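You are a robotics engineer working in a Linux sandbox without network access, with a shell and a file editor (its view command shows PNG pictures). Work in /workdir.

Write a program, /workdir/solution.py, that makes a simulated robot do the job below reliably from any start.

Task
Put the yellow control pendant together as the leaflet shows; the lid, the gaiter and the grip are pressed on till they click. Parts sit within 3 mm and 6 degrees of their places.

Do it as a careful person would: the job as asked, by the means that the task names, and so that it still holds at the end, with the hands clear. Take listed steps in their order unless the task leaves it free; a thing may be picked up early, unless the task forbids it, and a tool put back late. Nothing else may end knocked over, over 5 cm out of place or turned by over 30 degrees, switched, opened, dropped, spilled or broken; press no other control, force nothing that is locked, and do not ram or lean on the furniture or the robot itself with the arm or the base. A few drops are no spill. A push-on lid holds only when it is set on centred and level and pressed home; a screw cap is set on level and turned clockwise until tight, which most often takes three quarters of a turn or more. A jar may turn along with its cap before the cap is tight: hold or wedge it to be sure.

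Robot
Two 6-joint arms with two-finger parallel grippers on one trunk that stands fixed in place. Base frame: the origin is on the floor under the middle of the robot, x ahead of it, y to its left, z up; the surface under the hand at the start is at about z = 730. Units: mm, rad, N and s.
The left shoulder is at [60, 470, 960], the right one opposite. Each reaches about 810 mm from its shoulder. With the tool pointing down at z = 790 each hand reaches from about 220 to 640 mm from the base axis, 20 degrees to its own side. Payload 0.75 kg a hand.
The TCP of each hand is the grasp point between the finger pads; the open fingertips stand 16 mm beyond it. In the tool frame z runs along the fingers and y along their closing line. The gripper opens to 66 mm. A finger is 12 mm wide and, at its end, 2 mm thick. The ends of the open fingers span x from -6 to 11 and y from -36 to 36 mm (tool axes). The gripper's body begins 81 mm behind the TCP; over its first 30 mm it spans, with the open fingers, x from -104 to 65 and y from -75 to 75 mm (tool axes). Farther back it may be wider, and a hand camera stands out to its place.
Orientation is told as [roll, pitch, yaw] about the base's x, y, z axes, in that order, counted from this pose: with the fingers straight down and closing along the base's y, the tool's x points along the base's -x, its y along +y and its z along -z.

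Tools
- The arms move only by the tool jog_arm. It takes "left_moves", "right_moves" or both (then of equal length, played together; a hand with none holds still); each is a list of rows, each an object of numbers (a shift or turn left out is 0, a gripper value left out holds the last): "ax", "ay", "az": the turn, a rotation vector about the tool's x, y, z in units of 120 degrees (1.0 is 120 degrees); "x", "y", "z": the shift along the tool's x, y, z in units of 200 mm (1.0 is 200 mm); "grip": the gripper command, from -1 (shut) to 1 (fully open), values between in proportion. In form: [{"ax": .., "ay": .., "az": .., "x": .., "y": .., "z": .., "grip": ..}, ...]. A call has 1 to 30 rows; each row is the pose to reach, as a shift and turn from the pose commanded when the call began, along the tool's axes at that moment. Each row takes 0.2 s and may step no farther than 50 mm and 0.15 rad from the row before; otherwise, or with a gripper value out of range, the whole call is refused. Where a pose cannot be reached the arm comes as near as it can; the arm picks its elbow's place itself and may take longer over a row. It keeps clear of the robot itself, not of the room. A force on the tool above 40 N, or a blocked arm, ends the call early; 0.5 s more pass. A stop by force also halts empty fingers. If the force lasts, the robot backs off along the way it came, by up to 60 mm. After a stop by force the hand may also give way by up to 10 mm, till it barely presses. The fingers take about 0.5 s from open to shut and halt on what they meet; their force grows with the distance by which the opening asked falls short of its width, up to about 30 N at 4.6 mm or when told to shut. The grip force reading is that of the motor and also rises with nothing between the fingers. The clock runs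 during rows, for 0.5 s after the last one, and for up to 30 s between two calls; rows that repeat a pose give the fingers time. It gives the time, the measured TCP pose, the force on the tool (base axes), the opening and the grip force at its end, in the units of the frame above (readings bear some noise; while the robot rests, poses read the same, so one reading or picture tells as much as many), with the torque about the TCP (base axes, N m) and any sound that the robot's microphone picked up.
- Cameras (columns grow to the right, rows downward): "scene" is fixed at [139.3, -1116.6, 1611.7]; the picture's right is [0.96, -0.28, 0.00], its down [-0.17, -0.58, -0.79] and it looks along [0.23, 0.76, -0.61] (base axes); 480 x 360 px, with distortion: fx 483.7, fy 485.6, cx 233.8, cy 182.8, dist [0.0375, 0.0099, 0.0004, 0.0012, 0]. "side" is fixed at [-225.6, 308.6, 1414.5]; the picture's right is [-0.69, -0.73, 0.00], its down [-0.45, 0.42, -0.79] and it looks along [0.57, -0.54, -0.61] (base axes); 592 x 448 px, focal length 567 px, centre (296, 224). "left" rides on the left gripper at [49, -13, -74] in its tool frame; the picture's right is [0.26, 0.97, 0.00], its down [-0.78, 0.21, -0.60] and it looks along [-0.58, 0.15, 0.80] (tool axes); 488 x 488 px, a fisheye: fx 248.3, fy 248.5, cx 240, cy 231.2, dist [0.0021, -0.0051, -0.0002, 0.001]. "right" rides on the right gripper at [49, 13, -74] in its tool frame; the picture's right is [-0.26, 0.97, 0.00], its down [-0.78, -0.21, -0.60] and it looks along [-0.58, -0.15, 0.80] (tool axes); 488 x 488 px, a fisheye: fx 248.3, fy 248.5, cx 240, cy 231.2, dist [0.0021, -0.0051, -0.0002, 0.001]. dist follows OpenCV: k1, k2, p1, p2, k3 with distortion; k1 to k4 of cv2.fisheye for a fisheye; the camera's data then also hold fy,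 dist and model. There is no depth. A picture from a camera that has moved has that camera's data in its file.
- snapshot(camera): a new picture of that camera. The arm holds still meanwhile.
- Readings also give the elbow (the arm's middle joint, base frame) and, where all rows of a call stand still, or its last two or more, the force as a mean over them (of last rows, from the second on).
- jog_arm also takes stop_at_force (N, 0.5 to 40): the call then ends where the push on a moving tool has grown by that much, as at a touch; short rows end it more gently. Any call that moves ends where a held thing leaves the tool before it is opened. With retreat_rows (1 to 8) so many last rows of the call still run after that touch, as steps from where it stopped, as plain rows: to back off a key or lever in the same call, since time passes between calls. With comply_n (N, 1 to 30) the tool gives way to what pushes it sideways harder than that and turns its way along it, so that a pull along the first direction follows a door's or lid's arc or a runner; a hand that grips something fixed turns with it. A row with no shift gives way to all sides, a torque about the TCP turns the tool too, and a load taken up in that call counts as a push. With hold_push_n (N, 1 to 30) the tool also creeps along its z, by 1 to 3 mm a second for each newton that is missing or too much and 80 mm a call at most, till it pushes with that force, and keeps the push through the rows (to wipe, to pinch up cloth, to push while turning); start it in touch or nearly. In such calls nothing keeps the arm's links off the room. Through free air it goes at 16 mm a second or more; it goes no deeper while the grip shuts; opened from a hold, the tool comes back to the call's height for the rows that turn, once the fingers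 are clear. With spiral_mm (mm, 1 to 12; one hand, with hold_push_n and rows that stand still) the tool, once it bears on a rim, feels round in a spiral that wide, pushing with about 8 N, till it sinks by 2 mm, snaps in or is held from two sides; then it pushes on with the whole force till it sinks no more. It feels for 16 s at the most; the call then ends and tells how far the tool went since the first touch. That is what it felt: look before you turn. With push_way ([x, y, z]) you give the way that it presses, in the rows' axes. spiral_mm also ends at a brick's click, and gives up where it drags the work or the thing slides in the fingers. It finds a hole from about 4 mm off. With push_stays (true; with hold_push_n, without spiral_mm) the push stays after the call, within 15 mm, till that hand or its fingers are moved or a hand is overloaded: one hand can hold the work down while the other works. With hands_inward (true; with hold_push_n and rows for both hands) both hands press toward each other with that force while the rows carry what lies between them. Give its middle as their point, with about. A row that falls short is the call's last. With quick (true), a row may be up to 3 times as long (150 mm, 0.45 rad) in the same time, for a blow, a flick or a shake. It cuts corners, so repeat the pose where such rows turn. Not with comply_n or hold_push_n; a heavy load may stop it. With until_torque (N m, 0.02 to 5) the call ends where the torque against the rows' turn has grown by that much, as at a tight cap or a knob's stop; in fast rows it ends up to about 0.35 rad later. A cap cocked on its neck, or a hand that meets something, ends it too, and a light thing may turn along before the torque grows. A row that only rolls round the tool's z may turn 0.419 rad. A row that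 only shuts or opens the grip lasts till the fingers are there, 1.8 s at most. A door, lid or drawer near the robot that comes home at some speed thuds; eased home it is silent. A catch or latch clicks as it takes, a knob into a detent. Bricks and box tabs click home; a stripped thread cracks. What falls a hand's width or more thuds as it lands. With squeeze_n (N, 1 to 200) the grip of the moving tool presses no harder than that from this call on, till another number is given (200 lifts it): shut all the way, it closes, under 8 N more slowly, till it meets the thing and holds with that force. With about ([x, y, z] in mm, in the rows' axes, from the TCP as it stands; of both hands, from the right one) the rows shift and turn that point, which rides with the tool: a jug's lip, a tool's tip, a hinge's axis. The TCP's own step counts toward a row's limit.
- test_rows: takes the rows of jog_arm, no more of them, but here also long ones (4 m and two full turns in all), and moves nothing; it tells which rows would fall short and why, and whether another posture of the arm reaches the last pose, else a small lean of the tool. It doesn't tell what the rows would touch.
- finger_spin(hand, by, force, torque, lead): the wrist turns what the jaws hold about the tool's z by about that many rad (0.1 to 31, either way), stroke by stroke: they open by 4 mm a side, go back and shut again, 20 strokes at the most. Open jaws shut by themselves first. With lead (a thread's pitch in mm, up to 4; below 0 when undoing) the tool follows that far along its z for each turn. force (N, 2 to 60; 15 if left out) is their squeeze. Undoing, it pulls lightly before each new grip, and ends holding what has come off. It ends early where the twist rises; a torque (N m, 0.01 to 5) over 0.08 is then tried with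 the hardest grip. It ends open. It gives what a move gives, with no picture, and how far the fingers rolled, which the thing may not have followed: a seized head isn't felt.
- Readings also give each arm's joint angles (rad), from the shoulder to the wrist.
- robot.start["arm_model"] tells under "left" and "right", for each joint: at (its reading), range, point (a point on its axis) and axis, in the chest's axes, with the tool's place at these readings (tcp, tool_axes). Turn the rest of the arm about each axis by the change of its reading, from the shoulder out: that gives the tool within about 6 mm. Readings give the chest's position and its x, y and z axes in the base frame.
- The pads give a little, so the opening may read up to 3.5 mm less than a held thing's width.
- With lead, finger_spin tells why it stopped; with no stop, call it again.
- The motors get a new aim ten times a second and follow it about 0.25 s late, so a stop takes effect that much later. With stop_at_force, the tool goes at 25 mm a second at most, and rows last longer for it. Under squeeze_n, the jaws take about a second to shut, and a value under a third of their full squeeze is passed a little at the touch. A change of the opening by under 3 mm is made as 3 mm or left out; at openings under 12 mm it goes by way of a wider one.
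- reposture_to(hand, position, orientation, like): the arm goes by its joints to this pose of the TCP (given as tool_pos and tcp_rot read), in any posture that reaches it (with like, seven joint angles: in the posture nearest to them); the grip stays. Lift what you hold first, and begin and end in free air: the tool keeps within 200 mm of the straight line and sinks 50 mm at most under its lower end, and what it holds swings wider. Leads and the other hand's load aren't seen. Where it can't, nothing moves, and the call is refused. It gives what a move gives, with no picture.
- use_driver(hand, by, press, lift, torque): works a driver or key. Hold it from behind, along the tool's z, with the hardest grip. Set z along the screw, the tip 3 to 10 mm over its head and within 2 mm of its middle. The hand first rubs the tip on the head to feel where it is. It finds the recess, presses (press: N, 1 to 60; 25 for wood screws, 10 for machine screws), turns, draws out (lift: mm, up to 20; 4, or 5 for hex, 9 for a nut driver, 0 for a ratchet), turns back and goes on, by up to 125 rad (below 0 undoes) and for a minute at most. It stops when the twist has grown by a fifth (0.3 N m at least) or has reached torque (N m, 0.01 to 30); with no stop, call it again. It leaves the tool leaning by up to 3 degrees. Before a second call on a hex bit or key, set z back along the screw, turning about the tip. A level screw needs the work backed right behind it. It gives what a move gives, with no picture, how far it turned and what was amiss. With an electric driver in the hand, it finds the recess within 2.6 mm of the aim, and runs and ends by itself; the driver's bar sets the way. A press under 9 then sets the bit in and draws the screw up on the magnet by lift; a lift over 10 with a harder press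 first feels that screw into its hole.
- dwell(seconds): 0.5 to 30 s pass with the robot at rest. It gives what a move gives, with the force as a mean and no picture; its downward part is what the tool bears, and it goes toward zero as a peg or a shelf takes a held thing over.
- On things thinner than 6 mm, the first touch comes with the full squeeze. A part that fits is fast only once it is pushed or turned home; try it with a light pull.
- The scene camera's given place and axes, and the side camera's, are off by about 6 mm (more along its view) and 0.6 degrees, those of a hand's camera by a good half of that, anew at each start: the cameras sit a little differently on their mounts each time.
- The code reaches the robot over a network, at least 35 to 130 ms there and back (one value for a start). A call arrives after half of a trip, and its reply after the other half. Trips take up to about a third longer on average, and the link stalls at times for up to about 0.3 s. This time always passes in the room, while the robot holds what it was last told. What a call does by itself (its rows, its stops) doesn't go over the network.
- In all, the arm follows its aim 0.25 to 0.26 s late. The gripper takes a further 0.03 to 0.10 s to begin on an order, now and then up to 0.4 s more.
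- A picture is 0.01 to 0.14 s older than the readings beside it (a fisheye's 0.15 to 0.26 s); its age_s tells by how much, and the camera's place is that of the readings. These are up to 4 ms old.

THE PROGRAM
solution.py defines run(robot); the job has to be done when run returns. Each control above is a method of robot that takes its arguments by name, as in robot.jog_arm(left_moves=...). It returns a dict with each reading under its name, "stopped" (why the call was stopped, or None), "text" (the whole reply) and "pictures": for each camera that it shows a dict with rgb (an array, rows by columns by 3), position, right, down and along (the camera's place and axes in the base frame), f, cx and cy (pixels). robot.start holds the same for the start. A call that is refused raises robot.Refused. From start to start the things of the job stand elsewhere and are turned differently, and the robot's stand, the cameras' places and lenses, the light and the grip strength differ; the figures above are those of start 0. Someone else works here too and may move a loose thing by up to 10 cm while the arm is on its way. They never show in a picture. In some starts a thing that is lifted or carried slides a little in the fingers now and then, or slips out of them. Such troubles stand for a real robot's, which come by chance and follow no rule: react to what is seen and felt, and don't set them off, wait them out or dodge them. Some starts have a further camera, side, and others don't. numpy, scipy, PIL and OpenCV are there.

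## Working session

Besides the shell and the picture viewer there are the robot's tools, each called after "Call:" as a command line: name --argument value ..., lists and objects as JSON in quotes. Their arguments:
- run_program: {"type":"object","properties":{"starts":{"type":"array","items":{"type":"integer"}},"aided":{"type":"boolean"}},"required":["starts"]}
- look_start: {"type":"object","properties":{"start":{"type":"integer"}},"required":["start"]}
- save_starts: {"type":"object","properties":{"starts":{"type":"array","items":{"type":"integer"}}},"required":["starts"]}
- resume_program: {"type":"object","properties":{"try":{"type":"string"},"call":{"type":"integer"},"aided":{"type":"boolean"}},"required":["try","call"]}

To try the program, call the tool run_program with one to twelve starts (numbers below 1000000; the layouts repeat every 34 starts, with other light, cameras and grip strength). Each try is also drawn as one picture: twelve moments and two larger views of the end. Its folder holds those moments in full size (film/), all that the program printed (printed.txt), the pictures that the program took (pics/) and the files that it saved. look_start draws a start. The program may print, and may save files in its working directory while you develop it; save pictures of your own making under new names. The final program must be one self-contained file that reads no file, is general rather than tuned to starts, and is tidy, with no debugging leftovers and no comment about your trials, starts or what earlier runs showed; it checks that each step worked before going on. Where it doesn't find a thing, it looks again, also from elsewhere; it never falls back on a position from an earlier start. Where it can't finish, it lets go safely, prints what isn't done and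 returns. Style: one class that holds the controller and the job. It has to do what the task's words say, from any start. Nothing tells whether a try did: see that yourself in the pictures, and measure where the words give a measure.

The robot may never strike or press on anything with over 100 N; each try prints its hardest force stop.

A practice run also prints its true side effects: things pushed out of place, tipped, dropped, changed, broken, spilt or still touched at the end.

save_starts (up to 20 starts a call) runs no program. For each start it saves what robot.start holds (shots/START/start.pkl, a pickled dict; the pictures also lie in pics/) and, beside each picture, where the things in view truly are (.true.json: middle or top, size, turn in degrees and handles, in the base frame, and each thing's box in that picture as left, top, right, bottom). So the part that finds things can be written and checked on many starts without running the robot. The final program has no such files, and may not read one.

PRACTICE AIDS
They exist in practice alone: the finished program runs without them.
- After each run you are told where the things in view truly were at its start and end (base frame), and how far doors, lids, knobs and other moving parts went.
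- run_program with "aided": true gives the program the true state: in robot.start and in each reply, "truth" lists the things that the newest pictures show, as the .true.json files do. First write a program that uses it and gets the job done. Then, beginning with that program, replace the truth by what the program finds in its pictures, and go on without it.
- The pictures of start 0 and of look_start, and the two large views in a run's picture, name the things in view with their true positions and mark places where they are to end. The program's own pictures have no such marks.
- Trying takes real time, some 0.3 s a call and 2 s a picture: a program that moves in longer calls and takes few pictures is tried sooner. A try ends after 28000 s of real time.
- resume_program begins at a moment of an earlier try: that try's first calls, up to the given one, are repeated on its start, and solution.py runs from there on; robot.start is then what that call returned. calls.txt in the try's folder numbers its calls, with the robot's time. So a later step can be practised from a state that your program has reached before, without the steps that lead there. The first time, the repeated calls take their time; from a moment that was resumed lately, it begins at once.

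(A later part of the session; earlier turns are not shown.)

```bash
cd /workdir && sed -n 420,800p final.py
```

```text
            rim = np.linspace(rim, np.roll(rim, -1, 0), 10, axis=1).reshape(-1, 3)
            cv2.fillPoly(self.hidden, [(self.project(apply(pose, rim)) * 4).round().astype(np.int32)], 1, shift=2)
        self.hidden = cv2.dilate(self.hidden, cv2.getStructuringElement(cv2.MORPH_ELLIPSE, (5, 5)))
        self.hidden[HAND_ROW:] = 1

    def shows(self, pixels):
        """Whether pixels lie in the picture and clear of the hand."""
        inside = np.all((pixels > 3) & (pixels < np.array(self.rgb.shape[1::-1]) - 4), -1)
        if self.fisheye:
            inside &= np.linalg.norm((pixels - self.centre) / self.focal, axis=-1) < LENS_RIM
        spots = np.where(inside[..., None], pixels, 0).round().astype(int)
        return inside & (self.hidden[spots[..., 1], spots[..., 0]] == 0)

    @cached_property
    def likeness(self):
        """For each colour, how much each pixel looks like it when set against the table around it."""
        tones, pixels = tone(cv2.GaussianBlur(self.rgb, (0, 0), 0.6)), grid((0, 0), self.rgb.shape[1::-1], 1)
        spots = self.project(lifted(grid(WORK_AREA[0] + 80, WORK_AREA[1] - 160, 4), TABLE_HEIGHT))
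        seen = self.sample(spots, tones)[self.shows(spots) & (self.sample(spots, tones)[..., 1] < 0.14)]
        tones -= np.median(seen[seen[:, 0] >= np.percentile(seen[:, 0], 30)], 0) if len(seen) else 0
        plain = (np.all(np.abs(tones) < (0.45, 0.06, 0.1), -1) & self.shows(pixels)).astype(np.float32)[..., None]
        tones -= cv2.GaussianBlur(tones * plain, (0, 0), 16) / (cv2.GaussianBlur(plain, (0, 0), 16)[..., None] + 0.02)
        likeness = []
        for typical, spread in zip(TONES[:GOLD], TONE_SPREADS):
            misses = (tones - typical) / spread
            misses[..., 0] = np.maximum(misses[..., 0], -misses[..., 0] / 1.7)
            likeness.append(np.exp(-0.5 * np.square(misses).sum(-1)))
        return likeness

    def backdrop(self, scene, blind):
        """The pixels that the hand or known things of some colours take up, and how much each looks as the scene would."""
        pixels, size = grid((0, 0), self.rgb.shape[1::-1], 2), self.rgb.shape[1::-1]
        depth, colours, _ = cast(scene, self.pose[:3, 3], self.rays(pixels).reshape(-1, 3))

        def widened(mask):
            mask = cv2.dilate(mask.reshape(pixels.shape[:2]).astype(np.uint8), np.ones((3, 3)))
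            return cv2.resize(mask, size, interpolation=cv2.INTER_NEAREST)

        covered = widened(np.isfinite(depth) & np.isin(colours, blind)) | ~self.shows(grid((0, 0), size, 1))
        return covered, np.max([likeness * widened(colours == colour) for colour, likeness in enumerate(self.likeness)], 0)


class Pattern:
    """Points at which a resting shape shows its colours, and points around it at which the table shows."""

    def __init__(self, solids, stance):
        half = 1.3 * max(norm(apply(stance, solid.middle)[:2]) + solid.radius for solid in solids) + 5
        pitch, eye = half / 110, UP * 1e4
        spots = grid((-half, -half), (half, half), pitch)
        rays = unit(lifted(spots, 0) - eye).reshape(-1, 3)
        depth, colours, _ = cast([(solids, stance)], eye, rays)
        tops, colours = (eye[2] + rays[:, 2] * depth).reshape(spots.shape[:2]), colours.reshape(spots.shape[:2])
        tops = tops[tuple(ndimage.distance_transform_edt(np.isinf(tops) | (colours == MIRROR), return_indices=True)[1])]
        self.radius = np.linalg.norm(spots[colours != TABLE], axis=1).max()
        self.cell = float(np.clip(self.radius / 24, 2, 5))
        areas = {colour: np.sum(colours == colour) * pitch ** 2 for colour in set(colours.flat) - {TABLE, MIRROR, GOLD}}
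        self.shares = {colour: np.sqrt(area) for colour, area in areas.items() if area > 60}
        self.main, self.groups = max(self.shares, key=self.shares.get), {}
        for colour in (TABLE, *self.shares):
            inward = ndimage.distance_transform_edt(colours == colour) * pitch
            chosen = np.abs(inward - 2.2 * self.cell) < pitch if colour == TABLE else inward >= min(0.6 * inward.max(), self.cell)
            points = np.c_[spots[chosen], (tops[chosen] / 1.5 / self.cell).round() * 1.5 * self.cell]
            self.groups[colour] = np.random.default_rng(0).permutation(points)[:36]

    def match(self, picture, covered, ground, area, turns):
        """The best poses for the shape within an area of the table and a range of turns, each with a score of up to one."""
        pad = int(self.radius / self.cell) + 5
        spots = grid(area[0] - pad * self.cell, area[1] + pad * self.cell, self.cell)
        likeness, size = [ground, *picture.likeness[1:]], np.subtract(spots.shape[:2], 2 * pad)

        @lru_cache(maxsize=None)
        def layer(colour, height):
            rival = self.main if colour == TABLE else TABLE
            odds = likeness[colour] / (likeness[colour] + likeness[rival] + 0.01)
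            image = np.where(covered, np.float32(0.7 if colour == TABLE else 0.2), odds)
            values = picture.sample(picture.project(lifted(spots, TABLE_HEIGHT + height)), image)
            if colour == TABLE:
                return np.maximum(values, layer(TABLE, 0)) if 0 < height < 60 else values
            return cv2.dilate(values, np.ones((2, 2))) if self.cell > 2 else values

        def mean(colour, yaw):
            total, points = np.zeros(size, np.float32), self.groups[colour]
            for (x, y, _), height in zip((points @ about_z(yaw).T / self.cell).round().astype(int) + pad, points[:, 2]):
                total += layer(colour, height)[y:y + size[0], x:x + size[1]]
            return total / len(points)

        best, yaws = np.zeros(size, np.float32), np.zeros(size)
        for yaw in np.arange(*turns, 1.6 * self.cell / self.radius):
            score = mean(TABLE, yaw)
            for colour, share in self.shares.items():
                score *= mean(colour, yaw) ** float(share / sum(self.shares.values()))
            yaws[score > best] = yaw
            best = np.maximum(best, score)
        layer.cache_clear()
        places, found = spots[pad:-pad, pad:-pad], []
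        while len(found) < 3 and best.max() > 0.22:
            index = np.unravel_index(best.argmax(), size)
            found.append((float(best[index]), frame([*places[index], TABLE_HEIGHT], yaw=yaws[index])))
            best[np.linalg.norm(places - places[index], axis=-1) < max(12, 0.4 * self.radius)] = 0
        return found


class Outline:
    """The edges of a shape that a picture should show, and where it does show them."""

    def __init__(self, picture, solids, pose, scene=(), spacing=3.0):
        eye = picture.pose[:3, 3]
        local_eye = apply(inverse(pose), eye)
        parts = []
        for solid in solids:
            pitch = spacing * max(norm(solid.middle - local_eye), 60) / picture.focal[0]
            parts += solid.edges(local_eye, pitch)
        points, tangents = (np.vstack(part) for part in zip(*parts))
        world = apply(pose, points)
        pixels = picture.project(world)
        along = picture.project(apply(pose, points + 0.1 * tangents)) - pixels
        distance = np.linalg.norm(world - eye, axis=1)
        keep = picture.shows(pixels) & (np.linalg.norm(along, axis=1) > 0.025 * picture.focal[0] / distance)
        scene = [(solids, pose), *scene]
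        keep[keep] = cast(scene, eye, unit(world[keep] - eye))[0] > distance[keep] - 0.25
        points, pixels, across = points[keep], pixels[keep], unit(along[keep])[:, ::-1] * [1, -1]
        sides = np.vstack([pixels - 0.9 * across, pixels + 0.9 * across])
        _, colour, normal = cast(scene, eye, picture.rays(sides))
        tones = TONES[colour] + np.outer(normal[:, 2].clip(0, 1) - 1, [0.45, 0, 0])
        (colour_a, colour_b), (tone_a, tone_b) = np.split(colour, 2), np.split(tones, 2)
        contrast = (tone_b - tone_a) * TONE_WEIGHT
        crease = colour_a == colour_b
        either_way = np.isin([colour_a, colour_b], (GREY, STEEL)).any(0) & ~np.isin([colour_a, colour_b], (TABLE, WHITE)).any(0)
        contrast[either_way, 0] = 0.101
        keep = (np.linalg.norm(contrast, axis=1) > 0.1) & ~(crease & (colour_a != YELLOW) & (colour_a != GREY))
        keep &= (colour_a != MIRROR) & (colour_b != MIRROR)
        self.picture, self.points, self.pixels, self.across = picture, points[keep], pixels[keep], across[keep]
        self.contrast, self.either_way = contrast[keep], either_way[keep]
        self.trust = (np.where(crease, 0.4, 1.0) * EDGE_TRUST[[colour_a, colour_b]].min(0))[keep]
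        self.found = self.pixels

    def search(self, pose, reach):
        """Look across each edge, up to reach pixels from where the pose puts it; gives the weight of each find."""
        pixels = self.picture.project(apply(pose, self.points))
        offsets = np.arange(-2 * round(reach) - 7, 2 * round(reach) + 8) / 2
        spots = pixels[:, None] + offsets[None, :, None] * self.across[:, None]
        along = self.across[:, None, ::-1] * [1, -1]
        profile = sum(self.picture.sample(spots + k * along) for k in (-1, 0, 1)) / 3
        tones = tone(profile) * TONE_WEIGHT
        change = (tones[:, 6:] - tones[:, :-6])[:, 2:-2]
        change[self.either_way, :, 0] = np.abs(change[self.either_way, :, 0])
        size = np.linalg.norm(self.contrast, axis=1)
        match = np.einsum("nkc,nc->nk", change, self.contrast / size[:, None])
        match = np.clip(match / np.minimum(size, 0.35)[:, None], 0, None) ** 0.7
        match *= np.clip(np.einsum("nkc,nc->nk", unit(change), unit(self.contrast)), 0, 1)
        match *= self.picture.shows(spots[:, 5:-5])
        best = (match * np.exp(-0.5 * (offsets[5:-5] / reach) ** 2)).argmax(1)
        rows = np.arange(len(best))
        way = unit(profile[rows, best + 8] - profile[rows, best + 2])
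        slope = np.einsum("nkc,nc->nk", profile[:, 2:] - profile[:, :-2], way)
        window = best[:, None] + 4 + np.arange(-3, 4)
        peak = window[rows, slope[rows[:, None], window].argmax(1)]
        before, top, after = (slope[rows, peak + k] for k in (-1, 0, 1))
        fine = np.clip((before - after) / (2 * np.minimum(before + after - 2 * top, -1e-3)), -1, 1)
        self.found = pixels + (offsets[peak + 1] + fine / 2)[:, None] * self.across
        return self.trust * np.clip((match[rows, best] - 0.25) / 0.5, 0, 1)

    def misses(self, pose):
        return np.sum((self.picture.project(apply(pose, self.points)) - self.found) * self.across, 1)


def fit_shape(pictures, solids, guess, spread, scene=(), reaches=(6, 4, 2.5, 1.5)):
    """Move a shape till its edges match one or more pictures; spread tells how sure the guess is, in its own axes.

    Gives the pose, the share of edges that agree, and the information matrix.
    """
    def misses(at):
        return np.concatenate([outline.misses(at) for outline in outlines])

    spread = np.asarray(spread, float)
    prior = np.diag(spread ** -2.0) if spread.ndim == 1 else spread
    pose, nudges = guess, np.diag([0.02] * 3 + [2e-4] * 3)
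    for reach in reaches:
        outlines = [Outline(picture, solids, pose, scene) for picture in np.atleast_1d(pictures)]
        outlines = [outline for outline in outlines if len(outline.points) >= 8]
        if not outlines:
            return guess, 0.0, prior
        weights = np.concatenate([outline.search(pose, reach) for outline in outlines])
        for scale in np.geomspace(reach / 2, max(reach / 5, 0.45), 4):
            miss = misses(pose)
            rates = np.stack([(misses(pose @ step(n)) - miss) / n.sum() for n in nudges], 1)
            weight = weights / (1 + (miss / scale) ** 2) ** 2 / EDGE_NOISE ** 2
            information = rates.T @ (weight[:, None] * rates) + prior
            pose = pose @ step(-np.linalg.solve(information, rates.T @ (weight * miss) + prior @ gap(guess, pose)))
    agreement = weights @ (np.abs(misses(pose)) < 1.1) / (sum(outline.trust.sum() for outline in outlines) + 4)
    return pose, float(agreement), information


# ---------------------------------------------------------------- arms

JOINT_LIMITS = np.array([(-2.9, 2.9), (-1.7, 1.208), (0.48, 2.85), (-2.55, 2.55), (0.25, 2.13), (-2.92, 2.92)])
MOUNT_SPREAD = np.array([3, 3, 3, 0.008, 0.008, 0.008])
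OFFSET_SPREAD = 0.03
WRIST_REACH = 599.0


class Arm:
    """What is known of one arm: its links, its readings, their errors and the seat of its camera."""

    def __init__(self, side, start):
        model = start["arm_model"][side]
        shoulder, elbow, wrist = np.array(model["point"])[[1, 3, 5]]
        self.side, self.shoulder = side, shoulder + start["chest position"]
        self.upper, self.fore, self.hand = norm(elbow - shoulder), norm(wrist - elbow), norm(model["tcp"] - wrist)
        self.crank = np.arcsin(np.cross(UP, unit(elbow - shoulder)) @ model["axis"][1]) - model["at"][1]
        self.offsets, self.sightings, self.load = np.zeros(6), [], None
        self.read(start)
        self.aim = self.reading + self.sag(self.reading)
        self.mount = inverse(self.forward(self.reading)) @ Picture(start["pictures"][side]).pose
        self.finger_sighting = inverse(self.mount), np.diag(1 / MOUNT_SPREAD)
        self.elbow_way = 1

    def read(self, reply):
        axes = Rotation.from_euler("xyz", reply[self.side + "_tcp_rot"]).as_matrix() @ TOOL_DOWN
        self.reading = self.solve(frame(reply[self.side + "_tool_pos"], axes))
        self.opening = reply[self.side + "_grip_width"]
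        self.force = np.array(reply.get(self.side + "_mean force", reply[self.side + "_ft_force"]))

    @property
    def angles(self):
        return self.reading + self.error(self.reading)

    @property
    def pose(self):
        return self.forward(self.angles)

    def forward(self, q):
        """The tool's pose at some joint angles."""
        waist = about_z(q[0])
        forearm = waist @ about_y(q[1] + q[2])
        axes = forearm @ about_z(q[3]) @ about_y(q[4]) @ about_z(q[5])
        elbow = self.shoulder + self.upper * (waist @ about_y(q[1] + self.crank))[:, 2]
        return frame(elbow + self.fore * forearm[:, 2] + self.hand * axes[:, 2], axes)

    def solve(self, pose):
        """The joint angles of a pose; out of reach they are those of the stretched arm."""
        x, y, z = pose[:3, 3] - self.hand * pose[:3, 2] - self.shoulder
        cosine = (x * x + y * y + z * z - self.upper ** 2 - self.fore ** 2) / (2 * self.upper * self.fore)
        bend = np.arccos(min(1, max(-1, cosine)))
        rise = np.arctan2(self.fore * np.sin(bend), self.upper + self.fore * np.cos(bend))
        arm = np.arctan2(y, x), np.arctan2(np.hypot(x, y), z) - rise - self.crank, bend + self.crank
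        wrist = (about_z(arm[0]) @ about_y(arm[1] + arm[2])).T @ pose[:3, :3]
        return np.array([*arm, np.arctan2(wrist[1, 2], wrist[0, 2]), np.arccos(min(1, max(-1, wrist[2, 2]))),
                         np.arctan2(wrist[2, 1], -wrist[2, 0])])

    def room(self, q):
        """How far the nearest joint is from the end of its range."""
        reading = q - self.offsets
        return float(min((reading - JOINT_LIMITS[:, 0]).min(), (JOINT_LIMITS[:, 1] - reading).min()))

    def spare(self, pose):
        """How much farther out than a pose the arm could reach."""
        x, y, z = apply(pose, [0, 0, -self.hand]) - self.shoulder
        return float(np.sqrt(max(WRIST_REACH ** 2 - z * z, 0)) - np.hypot(x, y))

    def nearest(self, pose, inward=0.0):
        """The joint angles of a pose, drawn toward the shoulder as far as it is out of reach, or farther."""
        way = unit((apply(pose, [0, 0, -self.hand]) - self.shoulder) * [1, 1, 0])
        return self.solve(shifted(pose, way * min(self.spare(pose), -inward)))

    def rates(self, q):
        """How the tool's point moves with each joint."""
        place = self.forward(q)[:3, 3]
        return np.stack([(self.forward(q + 1e-4 * e)[:3, 3] - place) / 1e-4 for e in np.eye(6)], 1)

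    def wrist(self, q):
        return apply(self.forward(q), [0, 0, -self.hand])

    def rocked(self, pose, shift, twist):
        """A pose whose tip is shifted by rocking the wrist, and turned about the upright."""
        rock = np.cross(pose[:3, 2], shift) / self.hand
        return frame(pose[:3, 3] + shift, turn([*rock[:2], twist]) @ pose[:3, :3])

    def stretch(self, q):
        """The level distance from the shoulder to the wrist."""
        return self.upper * np.sin(q[1] + self.crank) + self.fore * np.sin(q[1] + q[2])

    def error(self, q):
        """By how much the joints truly stand beyond their readings; the shoulder bends as the arm stretches."""
        return self.offsets + [0, 2.5e-5 * (self.stretch(q) - 500), 0, 0, 0, 0]

    def sag(self, q):
        """By how much the joints' aims must lead them to bear the arm's weight."""
        return np.array([0, -4.3e-5 * self.stretch(q), -0.009, 0, 0, 0])

    def play(self, q):
        """By how much the joints' aims must lead them to overcome friction."""
        return np.array([0.003, 2.5e-5 * self.stretch(q), 0.008, 0.0035, 0.0035, 0.0035])

    def misfits(self, change, case):
        """How badly the sightings agree with a change to the offsets and the camera's seat."""
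        mount, (seen, sure) = self.mount @ step(change[6:]), self.finger_sighting
        misses = [(self.offsets + change[:6]) / OFFSET_SPREAD, sure @ gap(seen, inverse(mount))]
        for reading, seen, sure in self.sightings:
            camera = self.forward(reading + self.error(reading) + change[:6]) @ mount
            misses.append(sure @ gap(seen, inverse(camera) @ case))
        return np.concatenate(misses)


# ---------------------------------------------------------------- the hand and the things

OPEN = 66.0
FINGERTIP = np.array([2.0, 0.0, 15.5])
BLADE = [(8.5, 0.1, 14.8), (-1.2, 0, 14.3), (8.5, 1.7, 14.8), (-1.2, 1.6, 14.3), (-26.6, 7.1, -57), (-26.6, 19, -57),
         (26.5, 6, -48.3), (18, 22, -32)]
KNUCKLE = [(19 + 8.9 * np.cos(a), y, -51.1 + 8.9 * np.sin(a)) for a in np.arange(12) * np.pi / 6 for y in (8, 26.4)]
ROOT = [(x, y, z) for x in (-17.7, 20) for y in (7.3, 26.4) for z in (-58, -85)]
PAD = [(x, y, z) for x in (-6, 6) for y in (0, 2) for z in (0, 15.5)]
HAND_POINTS = skin([box(BLACK, (-19, 14), (-75, 75), (-111, -74)), box(BLACK, (-30, 30), (-38, 38), (-200, -100)),
                    box(BLACK, (-105, -20), (-23, 23), (-155, -99)), box(BLACK, (20, 64), (-26, 26), (-100, -68))], 10)
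# The robot's own stand is a slab that overhangs the table's near edge.
STAND_FRONT, STAND_TOP = 177.0, 836.5


@lru_cache(maxsize=None)
def fingers(opening, pieces=(0, 1, 2)):
    """The two fingers in the tool's frame."""
    return [Hull(BLACK, (np.array((BLADE, KNUCKLE, ROOT, PAD)[piece]) + [0, opening / 2, 0]) * [1, side, 1])
            for piece in pieces for side in (-1, 1)]


@lru_cache(maxsize=None)
def finger_points(opening):
    return np.vstack([skin(fingers(opening, (0, 3)), 4), skin(fingers(opening, (1, 2)), 20)])


def off_stand(points):
    """How far some points keep ahead of the stand or above it."""
    return float(np.maximum(points[:, 0] - STAND_FRONT, points[:, 2] - STAND_TOP).min())


def walls(colour, outer, inner, zs, x=0.0):
    """A rectangular frame, given by its outer and inner half sizes."""
    return [solid for k in (-1, 1) for solid in (
        box(colour, (x - outer[0], x + outer[0]), (k * inner[1], k * outer[1]), zs),
        box(colour, (x + k * inner[0], x + k * outer[0]), (-inner[1], inner[1]), zs))]


def case_shape():
    solids = [box(PLATE, (-110, 110), (-48, 48), (0.8, 11.8)), box(YELLOW, (-87.2, 87.2), (-21.3, 21.3), (11.8, 16))]
    for k in (-1, 1):
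        solids += [box(YELLOW, (-93.1, 93.1), (k * 21.3, k * 27.1), (11.8, 44)),
                   box(YELLOW, (-88.6, 88.6), (k * 21.3, k * 23), (44, 47.4)),
                   box(YELLOW, (k * 87.2, k * 93.1), (-21.3, 21.3), (11.8, 26)),
                   Round(MIRROR, 3, (16, 41.4), k * POST), Round(STEEL, 2.1, (41.4, 42.4), k * POST)]
        for j in (-1, 1):
            solids += [box(YELLOW, (k * 87.2, k * 93.1), (j * 8.45, j * 21.3), (26, 44)),
                       box(YELLOW, (k * 87.2, k * 88.6), (j * 13.2, j * 21.3), (44, 47.4))]
    return solids


def leaflet_shape():
    """A pale wedge with the yellow drawings of the steps on its face."""
    drawings = [(-153, 197), (-51, 193), (51, 197), (153, 190), (-165, 103), (-52, 110), (50, 125), (140, 105),
                (-165, 28), (-88, 20), (50, 48), (150, 43)]
    return [Hull(TABLE, [(x, y, z) for x in (-210, 210) for y, z in ((-96, 0), (96, 0), (57, 265))]),
            *(Hull(YELLOW, [(x + i, 0.577 * (z + j) - 96 - k, z + j) for i in (-25, 25) for j in (-8, 8) for k in (0, 1)])
              for x, z in drawings)]


# A place on the table that both hands reach.
RELAY = (300, -30)
POST, KEYS, STICK, LID_FACE = 62.0, -25.0, 36.0, 11.0
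LABEL = np.array([(x, -27.1, z) for x in np.linspace(-27, 27, 10) for z in (25, 29, 33)])
TILTS = tuple(np.radians([sign * angle for angle in (0, 10, 19, 26, 31, 36, 41, 47) for sign in (1, -1)][1:]))
# Further tilts, for a part that leans away from the hand.
STEEP = tuple(np.radians([sign * angle for angle in (55, 62, 69) for sign in (1, -1)]))
# Small turns of the hand about its fingertips, which a part follows as the fingers shut.
SKEWS = [frame(FINGERTIP, turn([x, 0, z])) @ frame(-FINGERTIP) for x in (0, 0.1, -0.1, 0.2, -0.2) for z in (0, 0.1, -0.1, 0.2, -0.2)]
SWAYS = (0, 0.15, -0.15, 0.3, -0.3, 0.45, -0.45)
ROUND, ALONG, ACROSS = 24, (0.0, np.pi), (np.pi / 2, -np.pi / 2)
ON_TABLE = (4, 4, 0.6, 0.004, 0.004, 0.12)


@dataclass
class Grasp:
```

```bash
cd /workdir && sed -n 800,1250p final.py
```

```text
class Grasp:
    """The lowest point of a part that the fingertips reach, which way they close on it, and how wide it is there."""
    point: tuple
    heading: float
    width: float
    cost: float = 0.0
    seats: bool = True
    tilts: tuple = TILTS

    def pose(self, tilt):
        """The tool's pose in the part's frame; a tilted finger reaches the point with its lower corner."""
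        side = np.array([5.0 * np.sign(tilt), 0, 0])
        return (frame(self.point, yaw=self.heading - np.pi / 2) @ frame(side * (1 - abs(tilt)), about_y(tilt) @ TOOL_DOWN)
                @ frame(side - FINGERTIP))


@dataclass(eq=False)
class Hold:
    """A grasp at some tilt, with the tool's pose in the part's frame."""
    grasp: Grasp
    pose: np.ndarray
    cost: float


class Fall:
    """A way in which a part may lie: tipped by some degrees about the line along which it is then taken."""

    def __init__(self, degrees, point, heading, width):
        self.angle, self.axis, grasp = np.radians(degrees), about_z(heading)[:, 0], Grasp(point, heading, width, seats=False)
        level = frame(point) @ inverse(self.tipped())
        self.holds = [Hold(grasp, level @ Grasp(-4 * UP, heading + flip, width).pose(tilt), (tilt / 0.6) ** 2)
                      for flip in ALONG for tilt in TILTS]

    def tipped(self, less=0.0):
        return frame(axes=turn((self.angle - less) * self.axis))


@dataclass(eq=False)
class Kind:
    """A kind of thing; it looks the same after a turn by a whole circle divided by its symmetry.

    Heights above its seat: it comes in at arrival, is lined up at hover, meets the work at entry and is let go at drop.
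    Pictures must agree by sure for it to count as found, and by proof for it to count as seated.
    """
    name: str
    solids: list
    symmetry: int = 1
    grasps: tuple = ()
    squeeze: float = 15.0
    arrival: float = 0.0
    hover: float = 0.0
    entry: float = 0.0
    drop: float = 0.0
    tolerance: float = 3.2
    clicks: bool = False
    soft: bool = False
    sure: float = 0.3
    proof: float = 0.0
    rests: tuple = (0,)
    spread: tuple = ON_TABLE
    falls: tuple = ()

    def __post_init__(self):
        self.points = skin(self.solids, 9)
        self.turns = [frame(yaw=2 * np.pi * k / self.symmetry) for k in range(self.symmetry)]
        self.height = max(solid.high[2] for solid in self.solids)
        inner = lifted(grid(self.points.min(0), self.points.max(0), 9).reshape(-1, 2), self.height / 2)
        self.bulk = np.vstack([self.points, inner[Delaunay(self.points[:, :2]).find_simplex(inner[:, :2]) >= 0]])

    def laid(self, tipped):
        """The pose over the table of the part when it is tipped in some way."""
        return shifted(tipped, -apply(tipped, self.points)[:, 2].min() * UP)

    def laid_like(self, pose):
        """Poses over the table, in several directions, in which the part is tipped as it is in some pose."""
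        return [self.laid(frame(axes=pose[:3, :3], yaw=k * np.pi / 3)) for k in range(6)]

    def loose_holds(self, pose, depth):
        """Holds that reach so far past the middle of a small part, from all sides and however it lies; narrow ones are best."""
        holds, floor = [], (self.points @ pose[2, :3]).min()
        for yaw, sway, tilt in product(np.arange(24) * np.pi / 12, SWAYS, TILTS) if np.ptp(self.points, axis=0).max() < 52 else ():
            axes = pose[:3, :3].T @ about_z(yaw) @ turn([sway, 0, 0]) @ about_y(tilt) @ TOOL_DOWN
            points = self.points @ axes
            middle, width = axes @ (points.min(0) + points.max(0)) / 2, np.ptp(points[:, 1])
            tool = frame(middle, axes) @ frame(depth * UP - FINGERTIP)
            if width < OPEN - 8 and (apply(tool, finger_points(round(width + 5))) @ pose[2, :3]).min() > floor + 0.5:
                holds.append(Hold(Grasp(middle, yaw, width, seats=False), tool, width / 3 + tilt ** 2 + 3 * sway ** 2))
        return holds

    def turned_like(self, pose, other):
        """Of the poses that look the same as one, the nearest to another."""
        pose = min((pose @ turn for turn in self.turns), key=lambda same: norm(gap(same, other)[3:]))
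        return pose @ frame(yaw=gap(pose, other)[5]) if self.symmetry == ROUND else pose

    def apart(self, pose, seat):
        """How far the farthest of its points lies beside or above its place in a seat."""
        misses = apply(self.turned_like(pose, seat), self.points) - apply(seat, self.points)
        return np.linalg.norm(np.maximum(misses, [-np.inf, -np.inf, 0]), axis=1).max()


CASE = Kind("case", case_shape(), 2, spread=(3, 3, 1, 0.004, 0.004, 0.03))
GROMMET = Kind(
    "slot grommet",
    [box(BLACK, (-3.4, 3.4), (-8.1, 8.1), (0.6, 17.6)),
     *(box(BLACK, (k * 3.4, k * 7.45), (-12, 12), (0.6, 17.6)) for k in (-1, 1))],
    2, [Grasp((0, 0, 4.5), 0, 15), Grasp((0, 0, 8.5), 0, 15, 0.2), Grasp((0, 0, 4.5), np.pi / 2, 24, 0.6, False)], 20,
    arrival=36, hover=25, entry=18, sure=0.45, falls=[Fall(90, (0, 0, 9), 0, 15), Fall(90, (0, 0, 9), np.pi / 2, 24)])
DAMPER = Kind(
    "damper ring", [Round(RED, 8, (0, 11.7)), Round(BLACK, 3.5, (11.7, 11.75))],
    ROUND, [Grasp((0, 0, 3.5), 0, 16), Grasp((0, 0, 7), 0, 16, 1.0, False)], 5,
    arrival=44, hover=31, entry=26.5, drop=14, soft=True, falls=[Fall(90, (0, 0, 6), 0, 16)])
BOARD = Kind(
    "joystick board",
    [box(GREEN, (-71, 71), (-18, 18), (0, 2.1), [(-POST, 0, 3.8), (POST, 0, 3.8)]),
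     box(BLACK, (STICK - 11, STICK + 11), (-10.8, 10.8), (2.1, 14)), Round(MIRROR, 4, (14, 75), STICK),
     *walls(WHITE, (26.6, 16.5), (23.7, 13.6), (2.1, 6), KEYS), *(Round(GOLD, 5.9, (2.1, 2.3), KEYS + x) for x in (-12, 12))],
    1, [*(Grasp((STICK, 0, 5.5), heading, 22) for heading in ALONG + ACROSS),
        *(Grasp((STICK, 0, 35), k * np.pi / 4, 8, 1.5, False, TILTS + STEEP) for k in range(8))], 30,
    arrival=36, hover=23, entry=14.5, sure=0.25, rests=(5,), spread=(5, 5, 5, 0.16, 0.16, 0.1),
    falls=[Fall(101, (STICK, 0, 26), heading, 8) for heading in ALONG])
KEYPAD = Kind(
    "keypad",
    [box(GREY, (-23.4, 23.4), (-13.4, 13.4), (0.5, 4)), *(Round(GREY, (7.85, 7.55), (4, 27), x) for x in (-12, 12))],
    2, [*(Grasp((12, 0, 15.5), heading, 16) for heading in ACROSS), Grasp((0, 0, 15.5), 0, 40, 0.5, False)], 15,
    arrival=80, hover=7.5, entry=4, sure=0.25, proof=0.55, falls=[Fall(102.6, (0, 0, 17), 0, 40)])
GASKET = Kind(
    "gasket", walls(BLUE, (93, 27), (89.2, 23.2), (1, 3.2)),
    2, [*(Grasp((x, 0, 0.5), heading, 54, x / 80) for x in (0, 35, 70) for heading in ACROSS),
        *(Grasp((91.1, 0, 0.5), heading, 3.8, 1.5, False) for heading in ALONG),
        *(Grasp((0, 25.1, 0.5), heading, 3.8, 1.5, False) for heading in ACROSS)], 10,
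    arrival=72, hover=72, entry=4, tolerance=2.4, soft=True, sure=0.4, rests=(12, 0), spread=(5, 5, 3, 0.02, 0.02, 0.06))
LID = Kind(
    "lid",
    [box(YELLOW, (-93, 93), (-27, 27), (6.8, LID_FACE), [(KEYS - 12, 0, 9.5), (KEYS + 12, 0, 9.5), (STICK, 0, 11)]),
     Round(YELLOW, 14, (LID_FACE, 15.5), STICK, bore=11)],
    1, [*(Grasp((x, 0, 4.3), heading, 54, abs(x) / 100) for x in (0, -30, 30) for heading in ACROSS),
        *(Grasp((x, 0, 4.3), heading, 54, 0.7, False) for x in (-60, 60) for heading in ACROSS),
        *(Grasp((STICK, 0, 11.8), k * np.pi / 4, 28, 1.0, False) for k in range(8))], 30,
    arrival=72, hover=13, entry=7, clicks=True)
GAITER = Kind(
    "gaiter",
    [Round(BLACK, 21.9, (0, 2.8)), Round(BLACK, 18.4, (2.8, 7)), Round(BLACK, (18.4, 10.1), (7, 27)), Round(BLACK, 7, (27, 33.8))],
    ROUND, [Grasp((0, 0, 30.3), 0, 14)], 15,
    arrival=62, hover=55, entry=24, clicks=True, sure=0.5, falls=[Fall(115.7, (0, 0, 2), 0, 44)])
COLLAR = Kind(
    "collar", [Round(STEEL, 25.2, (9.2, 9.5), bore=19.6)],
    ROUND, [Grasp((0, 0, 2), 0, 50.5)], 15, arrival=58, hover=24, entry=5, sure=0.35)
GRIP = Kind(
    "grip",
    [Round(RED, (9.4, 12.4), (0, 4)), Round(RED, 12.4, (4, 20)), Round(RED, (12.4, 10.8), (20, 25)), Round(RED, (10.8, 6), (25, 27))],
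    ROUND, [Grasp((0, 0, 7.5), 0, 25)], 20, arrival=28, hover=19, entry=15, clicks=True, soft=True, sure=0.55,
    falls=[Fall(90, (0, 0, 13), 0, 25)])
REST = Kind(
    "board rest", [*(box(WOOD, (x - 7, x + 7), (-75, 75), (0, 12)) for x in (-40, 40)), box(WOOD, (-33, 33), (-12, 12), (0, 4))],
    2, sure=0.22)
LEAFLET = Kind("leaflet", leaflet_shape())
PLAINEST = [CASE, LEAFLET, LID, REST, BOARD, GASKET, GAITER, GRIP, COLLAR, KEYPAD, GROMMET, DAMPER]


class Thing:
    """A thing on the table; a part has its seat in the frame of the thing that takes it."""

    def __init__(self, kind, base=None, seat=(0, 0, 0)):
        self.kind, self.solids, self.base, self.seat, self.pose = kind, list(kind.solids), base, frame(seat), None
        self.lost_at, self.deeper, self.snagged, self.proof = np.array([*RELAY, TABLE_HEIGHT]), 0.0, False, kind.proof
        self.holds = [Hold(grasp, grasp.pose(tilt), grasp.cost + (tilt / 0.6) ** 2) for grasp in kind.grasps for tilt in grasp.tilts]

    def distrust(self, failed):
        """Make a failed hold less attractive."""
        for hold in self.holds:
            hold.cost += 0.2 * (hold is failed) + 0.3 * (hold.grasp is failed.grasp)

    def lose(self, place):
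        self.pose, self.lost_at = None, place[:3, 3]

    def top(self, pose, grasp):
        """How far the part at some pose stands above the point of a grasp."""
        return apply(pose, self.kind.points)[:, 2].max() - apply(pose, grasp.point)[2]

    @property
    def goal(self):
        return self.base.goal @ self.seat if self.base else self.pose

    @property
    def perches(self):
        """Poses in which it may be caught on the rim of its seat."""
        return [self.goal @ frame((x, y, self.kind.entry)) for x, y in ((0, 0), (-6, 0), (6, 0), (0, -6), (0, 6))]


@dataclass
class Load:
    """A part in a hand: its pose in the tool's frame, its width, its turn in the seat, and the opening when it was last seen."""
    thing: Thing
    pose: np.ndarray
    width: float
    turn: np.ndarray
    seen_at: float = 0.0

    def points(self, tool):
        """Points all over it, with the tool at some pose."""
        return apply(tool @ self.pose, self.thing.kind.points)

    def shape(self, opening):
        """Its solids, squashed between the fingers if it is soft."""
        kind, across = self.thing.kind, self.pose[1, :3]
        loss = 1 - (opening + 0.075 * kind.squeeze) / self.width
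        if not kind.soft or loss < 0.03 or self.width < 10:
            return kind.solids
        return [Moved(solid, frame(axes=np.eye(3) - loss * np.outer(across, across))) for solid in kind.solids]


@dataclass
class Plan:
    """How an arm takes a part and sets it down, with the part's turn at both ends; with no spot it goes to its seat."""
    cost: float
    arm: Arm
    hold: Hold
    margin: float
    first_turn: np.ndarray
    last_turn: np.ndarray
    spot: np.ndarray = None


def cheapest(plans):
    return min(plans, key=lambda plan: plan.cost)


def cramped(spot, kind, scene):
    """The cost of standing a part close to other things."""
    return 2 * max(0, 1 - clearance(apply(spot, kind.points), scene) / 16) ** 2


# ---------------------------------------------------------------- the controller and the job

ROW_UNITS = np.repeat([200.0, np.radians(120)], 3)
STIFFNESS = np.array([250e3, 280e3, 220e3, 75e3, 75e3, 75e3])
PARKS = {"left": (330, 300, 950), "right": (330, -330, 950)}
DETOUR = 1.0
# A fallen part is turned up by this much and then tips onto its foot.
RIGHTING = np.radians(72)
# An upward force above this tells that the hand bears on something.
BEARING = 3.2
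# How widely a part that catches is rubbed about, try by try.
RUBS = (1.8, 2.5, 3.5, 4.5, 5, 6, 6, 6)
PRESSES = (12, 20, 26, 31, 35, 50)
SIGHT = unit([-0.25, 0, 0.97])
# Places to look at, in a first and a second sweep of the table.
SWEEPS = ([(540, 130), (320, 110), (290, -120), (540, -120), (540, -420), (290, -400)],
          [(430, 230), (620, 40), (250, 20), (420, -30), (620, -270), (420, -520), (230, -260), (420, -270)])
# Views of the case that tell an arm's errors: the distance, the hand's lean, the side that it leans to, and its roll.
CASE_VIEWS = {"right": [(260, 0, 0, -0.7), (220, 0, 0, 0.8), (200, 0.5, 0, 0), (200, 0.45, 1.5, -1.5), (200, 0.45, -1.5, 1.5),
                        (200, 0.3, 3.1, -2.3)],
              "left": [(330, 0.5, 0, 0), (330, 0.6, 0, 1.2), (330, 0.6, 0, -1.2)]}
SEAT_VIEWS = [(170, 0.45, 1.5, -1.2), (170, 0.45, -1.5, 1.2), (170, 0.4, 0, 0)]
# How far a pose may be off, in shifts and turns.
UNSURE, SEATED, ASKEW = (15, 15, 15, 0.08, 0.08, 0.08), (1, 1, 1, 0.02, 0.02, 0.02), (6, 6, 5, 0.12, 0.12, 0.1)
DROPPED, CLOSE_UP = (8, 8, 12, 0.25, 0.25, 0.15), (4, 4, 3, 0, 0, 0)
HELD, SLID = (1.5, 0.3, 0.7, 0.005, 0.04, 0.015), (5, 0.4, 5, 0.006, 0.25, 0.02)
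# A part that is held by a round key may also spin, and a long one may swing.
SPIN, SWINGS = np.array([0, 0, 0, 0.015, 0, 0.07]), (0.35, -0.35, 0.7, -0.7)
NEAR, FAR = (8, 5, 3, 1.5), (20, 14, 9, 6, 4, 2.5, 1.5)


class Trouble(Exception):
    """A step did not go as it should."""


class PendantJob:
    """Puts the control pendant together."""

    def __init__(self, robot):
        self.robot, self.reply, self.clicked, self.phase = robot, robot.start, False, 0
        self.left, self.right = Arm("left", robot.start), Arm("right", robot.start)
        self.arms = self.right, self.left
        self.case, self.leaflet, self.table = Thing(CASE), Thing(LEAFLET), None
        self.surprise = None
        board, lid = Thing(BOARD, self.case, (0, 0, 28)), Thing(LID, self.case, (0, 0, 41))
        self.parts = [*(Thing(GROMMET, self.case, (x, 0, 26)) for x in (-90, 90)),
                      *(Thing(DAMPER, self.case, (x, 0, 16)) for x in (-POST, POST)),
                      board,
                      Thing(KEYPAD, board, (KEYS, 0, 2)),
                      Thing(GASKET, self.case, (0, 0, 44)),
                      lid,
                      Thing(GAITER, lid, (STICK, 0, 11)),
                      Thing(COLLAR, lid, (STICK, 0, 14)),
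                      Thing(GRIP, board, (STICK, 0, 60))]
        self.things = sorted([self.case, self.leaflet, Thing(REST), *self.parts], key=lambda thing: PLAINEST.index(thing.kind))

    def scene(self, *without):
        """The things on the table whose places are known, as solids and poses."""
        return [(thing.solids, thing.pose) for thing in self.things if thing.pose is not None and thing not in without]

    def surroundings(self, thing):
        """All that may hide a thing: the other things and what the hands hold."""
        return self.scene(thing) + [(arm.load.thing.solids, arm.pose @ arm.load.pose) for arm in self.arms if arm.load]

    # ------------------------------------------------------------ moving

    def jog(self, arm, aims, grip=None, **options):
        """Send the arm through some commanded poses, in steps that fit a row; tells whether it got through them."""
        aims = [between for last, aim in zip([arm.forward(arm.aim), *aims], aims) for between in stages(last, aim, 48, 0.143)]
        for first in range(0, len(aims), 30):
            origin, rows = arm.forward(arm.aim), []
            for aim in aims[first:first + 30]:
                change = (gap(origin, aim) / ROW_UNITS).round(7)
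                rows.append(dict(zip(("x", "y", "z", "ax", "ay", "az"), change.tolist())))
                if grip is not None:
                    rows[-1]["grip"] = float(np.clip(2 * grip / OPEN - 1, -1, 1))
            try:
                self.reply = self.robot.jog_arm(**{arm.side + "_moves": rows}, **options)
            except self.robot.Refused as refusal:
                raise Trouble(f"a move of the {arm.side} arm was refused") from refusal
            stopped = self.reply["stopped"]
            arm.read(self.reply)
            arm.aim = arm.reading if stopped else arm.solve(aim)
            for sound in re.findall(r"\b(snap|click|pop)", self.reply["text"]):
                self.clicked = sound != "pop"
            if arm.load and (arm.opening < 2 or "left the tool" in (stopped or "")):
                thing, place = arm.load.thing, arm.pose
                self.let_go(arm, 30)
                thing.lose(place)
                raise Trouble(f"the {thing.kind.name} slipped out of the fingers")
            if stopped:
                return False
        return True

    def steer(self, arm, aims, **options):
        """Move the joints' aims through some values, in steps that fit a row."""
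        poses, last = [], arm.aim
        for aim in aims:
            probes = [arm.forward(q) for q in np.linspace(last, aim, 7)]
            steps = [gap(a, b) for a, b in zip(probes, probes[1:])]
            count = int(6 * max(max(norm(s[:3]) / 42, norm(s[3:]) / 0.125) for s in steps)) + 1
            poses += [arm.forward(q) for q in np.linspace(last, aim, count + 1)[1:]]
            last = aim
        return self.jog(arm, poses + poses[-1:], **options)

    def expect_free(self, arm, got_through):
        if not got_through:
            self.surprise = arm.pose[:2, 3]
            raise Trouble(f"the {arm.side} arm was stopped on its way")

    def follow(self, arm, path, **options):
        """Move through some joint angles in free air, making up for the joints' sag and play."""
        rest, play = arm.reading + arm.sag(arm.reading), arm.play(arm.reading)
        arm.aim = np.clip(arm.aim, rest - 1.4 * play, rest + 1.4 * play)
        slack, last, aims = (arm.aim - rest) / play, arm.angles, []
        for q in path:
            slack = np.where(np.abs(q - last) > 0.002, np.sign(q - last), slack)
            aims.append(q - arm.error(q) + arm.sag(q) + slack * arm.play(q))
            last = q
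        self.expect_free(arm, self.steer(arm, aims, **options))

    def glide(self, arm, target, **options):
        """Go along a straight line to a near pose."""
        self.follow(arm, [arm.nearest(pose) for pose in stages(arm.pose, target, 12, 0.1)], **options)

    def shifted_aim(self, arm, shift):
        """The commanded pose, not turned, that shifts the tool by so much in base axes."""
        origin, place = arm.forward(arm.aim), arm.pose[:3, 3]
        effects = [arm.forward(arm.angles + arm.solve(shifted(origin, 0.1 * e)) - arm.aim)[:3, 3] - place for e in np.eye(3)]
        return shifted(origin, np.linalg.solve(np.transpose(effects), 0.1 * np.asarray(shift, float)))

    def slide(self, arm, shift, pace=8.0, **options):
        """Go on by a shift without turning; the joints keep their play if it continues the last move."""
        origin, goal = arm.forward(arm.aim), self.shifted_aim(arm, shift)
        shares = np.linspace(0, 1, int(norm(shift) / pace) + 2)[1:]
        return self.jog(arm, [shifted(origin, (goal - origin)[:3, 3] * s) for s in [*shares, 1]], **options)

    def swing(self, arm, aim):
        """Come to a commanded pose from above and from one side, so that the play is always taken up alike."""
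        q = arm.solve(aim)
        back = (2 * arm.play(q) + [0.004, 0.008, 0.006, 0, 0, 0]) * [-1, -1, -arm.elbow_way, 0, 0, 0]

        def away(shares):
            return shifted(aim, arm.wrist(q + back * [*shares, 0, 0, 0]) - arm.wrist(q))

        shares = [(0, 1, 0), (1, 1, 1), (1, 1, 1), (0.3, 1, 0.3), (0, 1, 0), (0, 0.5, 0), (0, 0.15, 0), (0, 0, 0), (0, 0, 0)]
        self.expect_free(arm, self.jog(arm, [away(s) for s in shares]))

    def settle(self, arm, target, near=0.4, square=0.009):
        """Bring the tool to a pose in free air, ready to go straight down from it."""
        q = arm.solve(target)
        arm.elbow_way = 1 if arm.wrist(q)[2] - 8 > arm.shoulder[2] else -1
        aim = q - arm.error(q) + arm.sag(q) + arm.play(q) * [1, 1, arm.elbow_way, 0, -1, 0]
        self.follow(arm, [arm.solve(shifted(target, 6 * UP))])
        self.swing(arm, arm.forward(aim))
        for _ in range(6):
            miss = gap(arm.pose, target)
            if norm(miss[:3]) < near and norm(miss[3:]) < square:
                break
            self.correct(arm, target, square)

    def correct(self, arm, target, square=0.009):
        """One step toward a near pose; a small turn is left out, since turning unsettles the wrist."""
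        if norm(gap(arm.pose, target)[3:]) > square:
            self.swing(arm, arm.forward(arm.aim + arm.solve(target) - arm.angles))
        else:
            self.swing(arm, self.shifted_aim(arm, (target - arm.pose)[:3, 3]))

    def wiggle(self, arm, origin, size):
        """Rub the tool's tip to and fro in all directions round a commanded pose, and twist it a little."""
        aims = []
        for row in range(1, 28):
            self.phase += 1
            shift = size * np.sin(row * np.pi / 3) * about_z(0.125 * self.phase)[:, 0]
            aims.append(arm.rocked(origin, shift, 0.004 * size * np.sin(0.73 * self.phase) * (row < 27)))
        return self.jog(arm, aims + [origin])

    def stand_room(self, arm, pose, opening):
        """How far the hand would keep from the robot's own stand, which the arm judges by its readings."""
        q, points = arm.solve(pose), np.vstack([HAND_POINTS, finger_points(round(opening))])
        return off_stand(np.vstack([apply(pose, points), apply(arm.forward(q - arm.error(q) + arm.sag(q)), points)]))

    def room_at(self, arm, pose, scene):
        """How far the hand and its load would be from the things and the stand at a pose."""
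        hand = apply(pose, np.vstack([HAND_POINTS, finger_points(round(arm.opening))]))
        room = min(clearance(hand, scene), self.stand_room(arm, pose, arm.opening) + 14)
        return min(room, clearance(arm.load.points(pose), scene), off_stand(arm.load.points(pose)) + 6) if arm.load else room

    def headroom(self, tool, opening, least, room):
        """How high over a pose, from some height on, the fingers first have so much room."""
        points, scene = apply(tool, finger_points(round(opening))), self.scene()
        return next((rise for rise in np.arange(least, least + 45, 3) if clearance(points + rise * UP, scene, room) >= room), least)

    def travel(self, arm, target, **options):
        """Go up, across and down to a pose, high enough to clear all things; a load is kept low, and out from under the stand."""
        start, scene = arm.pose, self.scene()

        def leg(pose, height, inward):
            out = max(0, 18 - off_stand(arm.load.points(pose))) if arm.load else 0
            rise, clear = height - pose[2, 3], shifted(pose, [out, 0, 0])
            return ([arm.nearest(pose), arm.nearest(clear)] * (out > 0)
                    + [arm.nearest(shifted(clear, UP * rise * s), inward * s ** 3) for s in np.linspace(0, 1, int(rise / 25) + 2)])

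        ways, lowest = [], max(start[2, 3], target[2, 3], TABLE_HEIGHT + (0 if arm.load else 120))
        for rise, inward in ((0, 0), (20, 0), (45, 0), (70, 0), (100, 0), (45, 60), (100, 70), (130, 140), (200, 200)):
            up, down = leg(start, lowest + rise, inward), leg(target, lowest + rise, inward)[::-1]
            across = np.linspace(up[-1], down[0], int(np.abs(up[-1] - down[0]) @ [600, 600, 300, 200, 200, 100] / 25) + 2)
            ways.append((min(self.room_at(arm, arm.forward(q), scene) for q in across), [*up[1:], *down]))
            if ways[-1][0] > 20:
                break
        path = best_of(ways)[1]
        self.follow(arm, path, **options)
        if differ(arm.pose, arm.forward(path[-1]), 12, 0.08):
            self.follow(arm, path[-1:])
            if differ(arm.pose, arm.forward(path[-1]), 12, 0.08):
                raise Trouble(f"the {arm.side} arm fell short")

    def park(self, arm):
        if norm(arm.pose[:3, 3] - PARKS[arm.side]) > 30:
```

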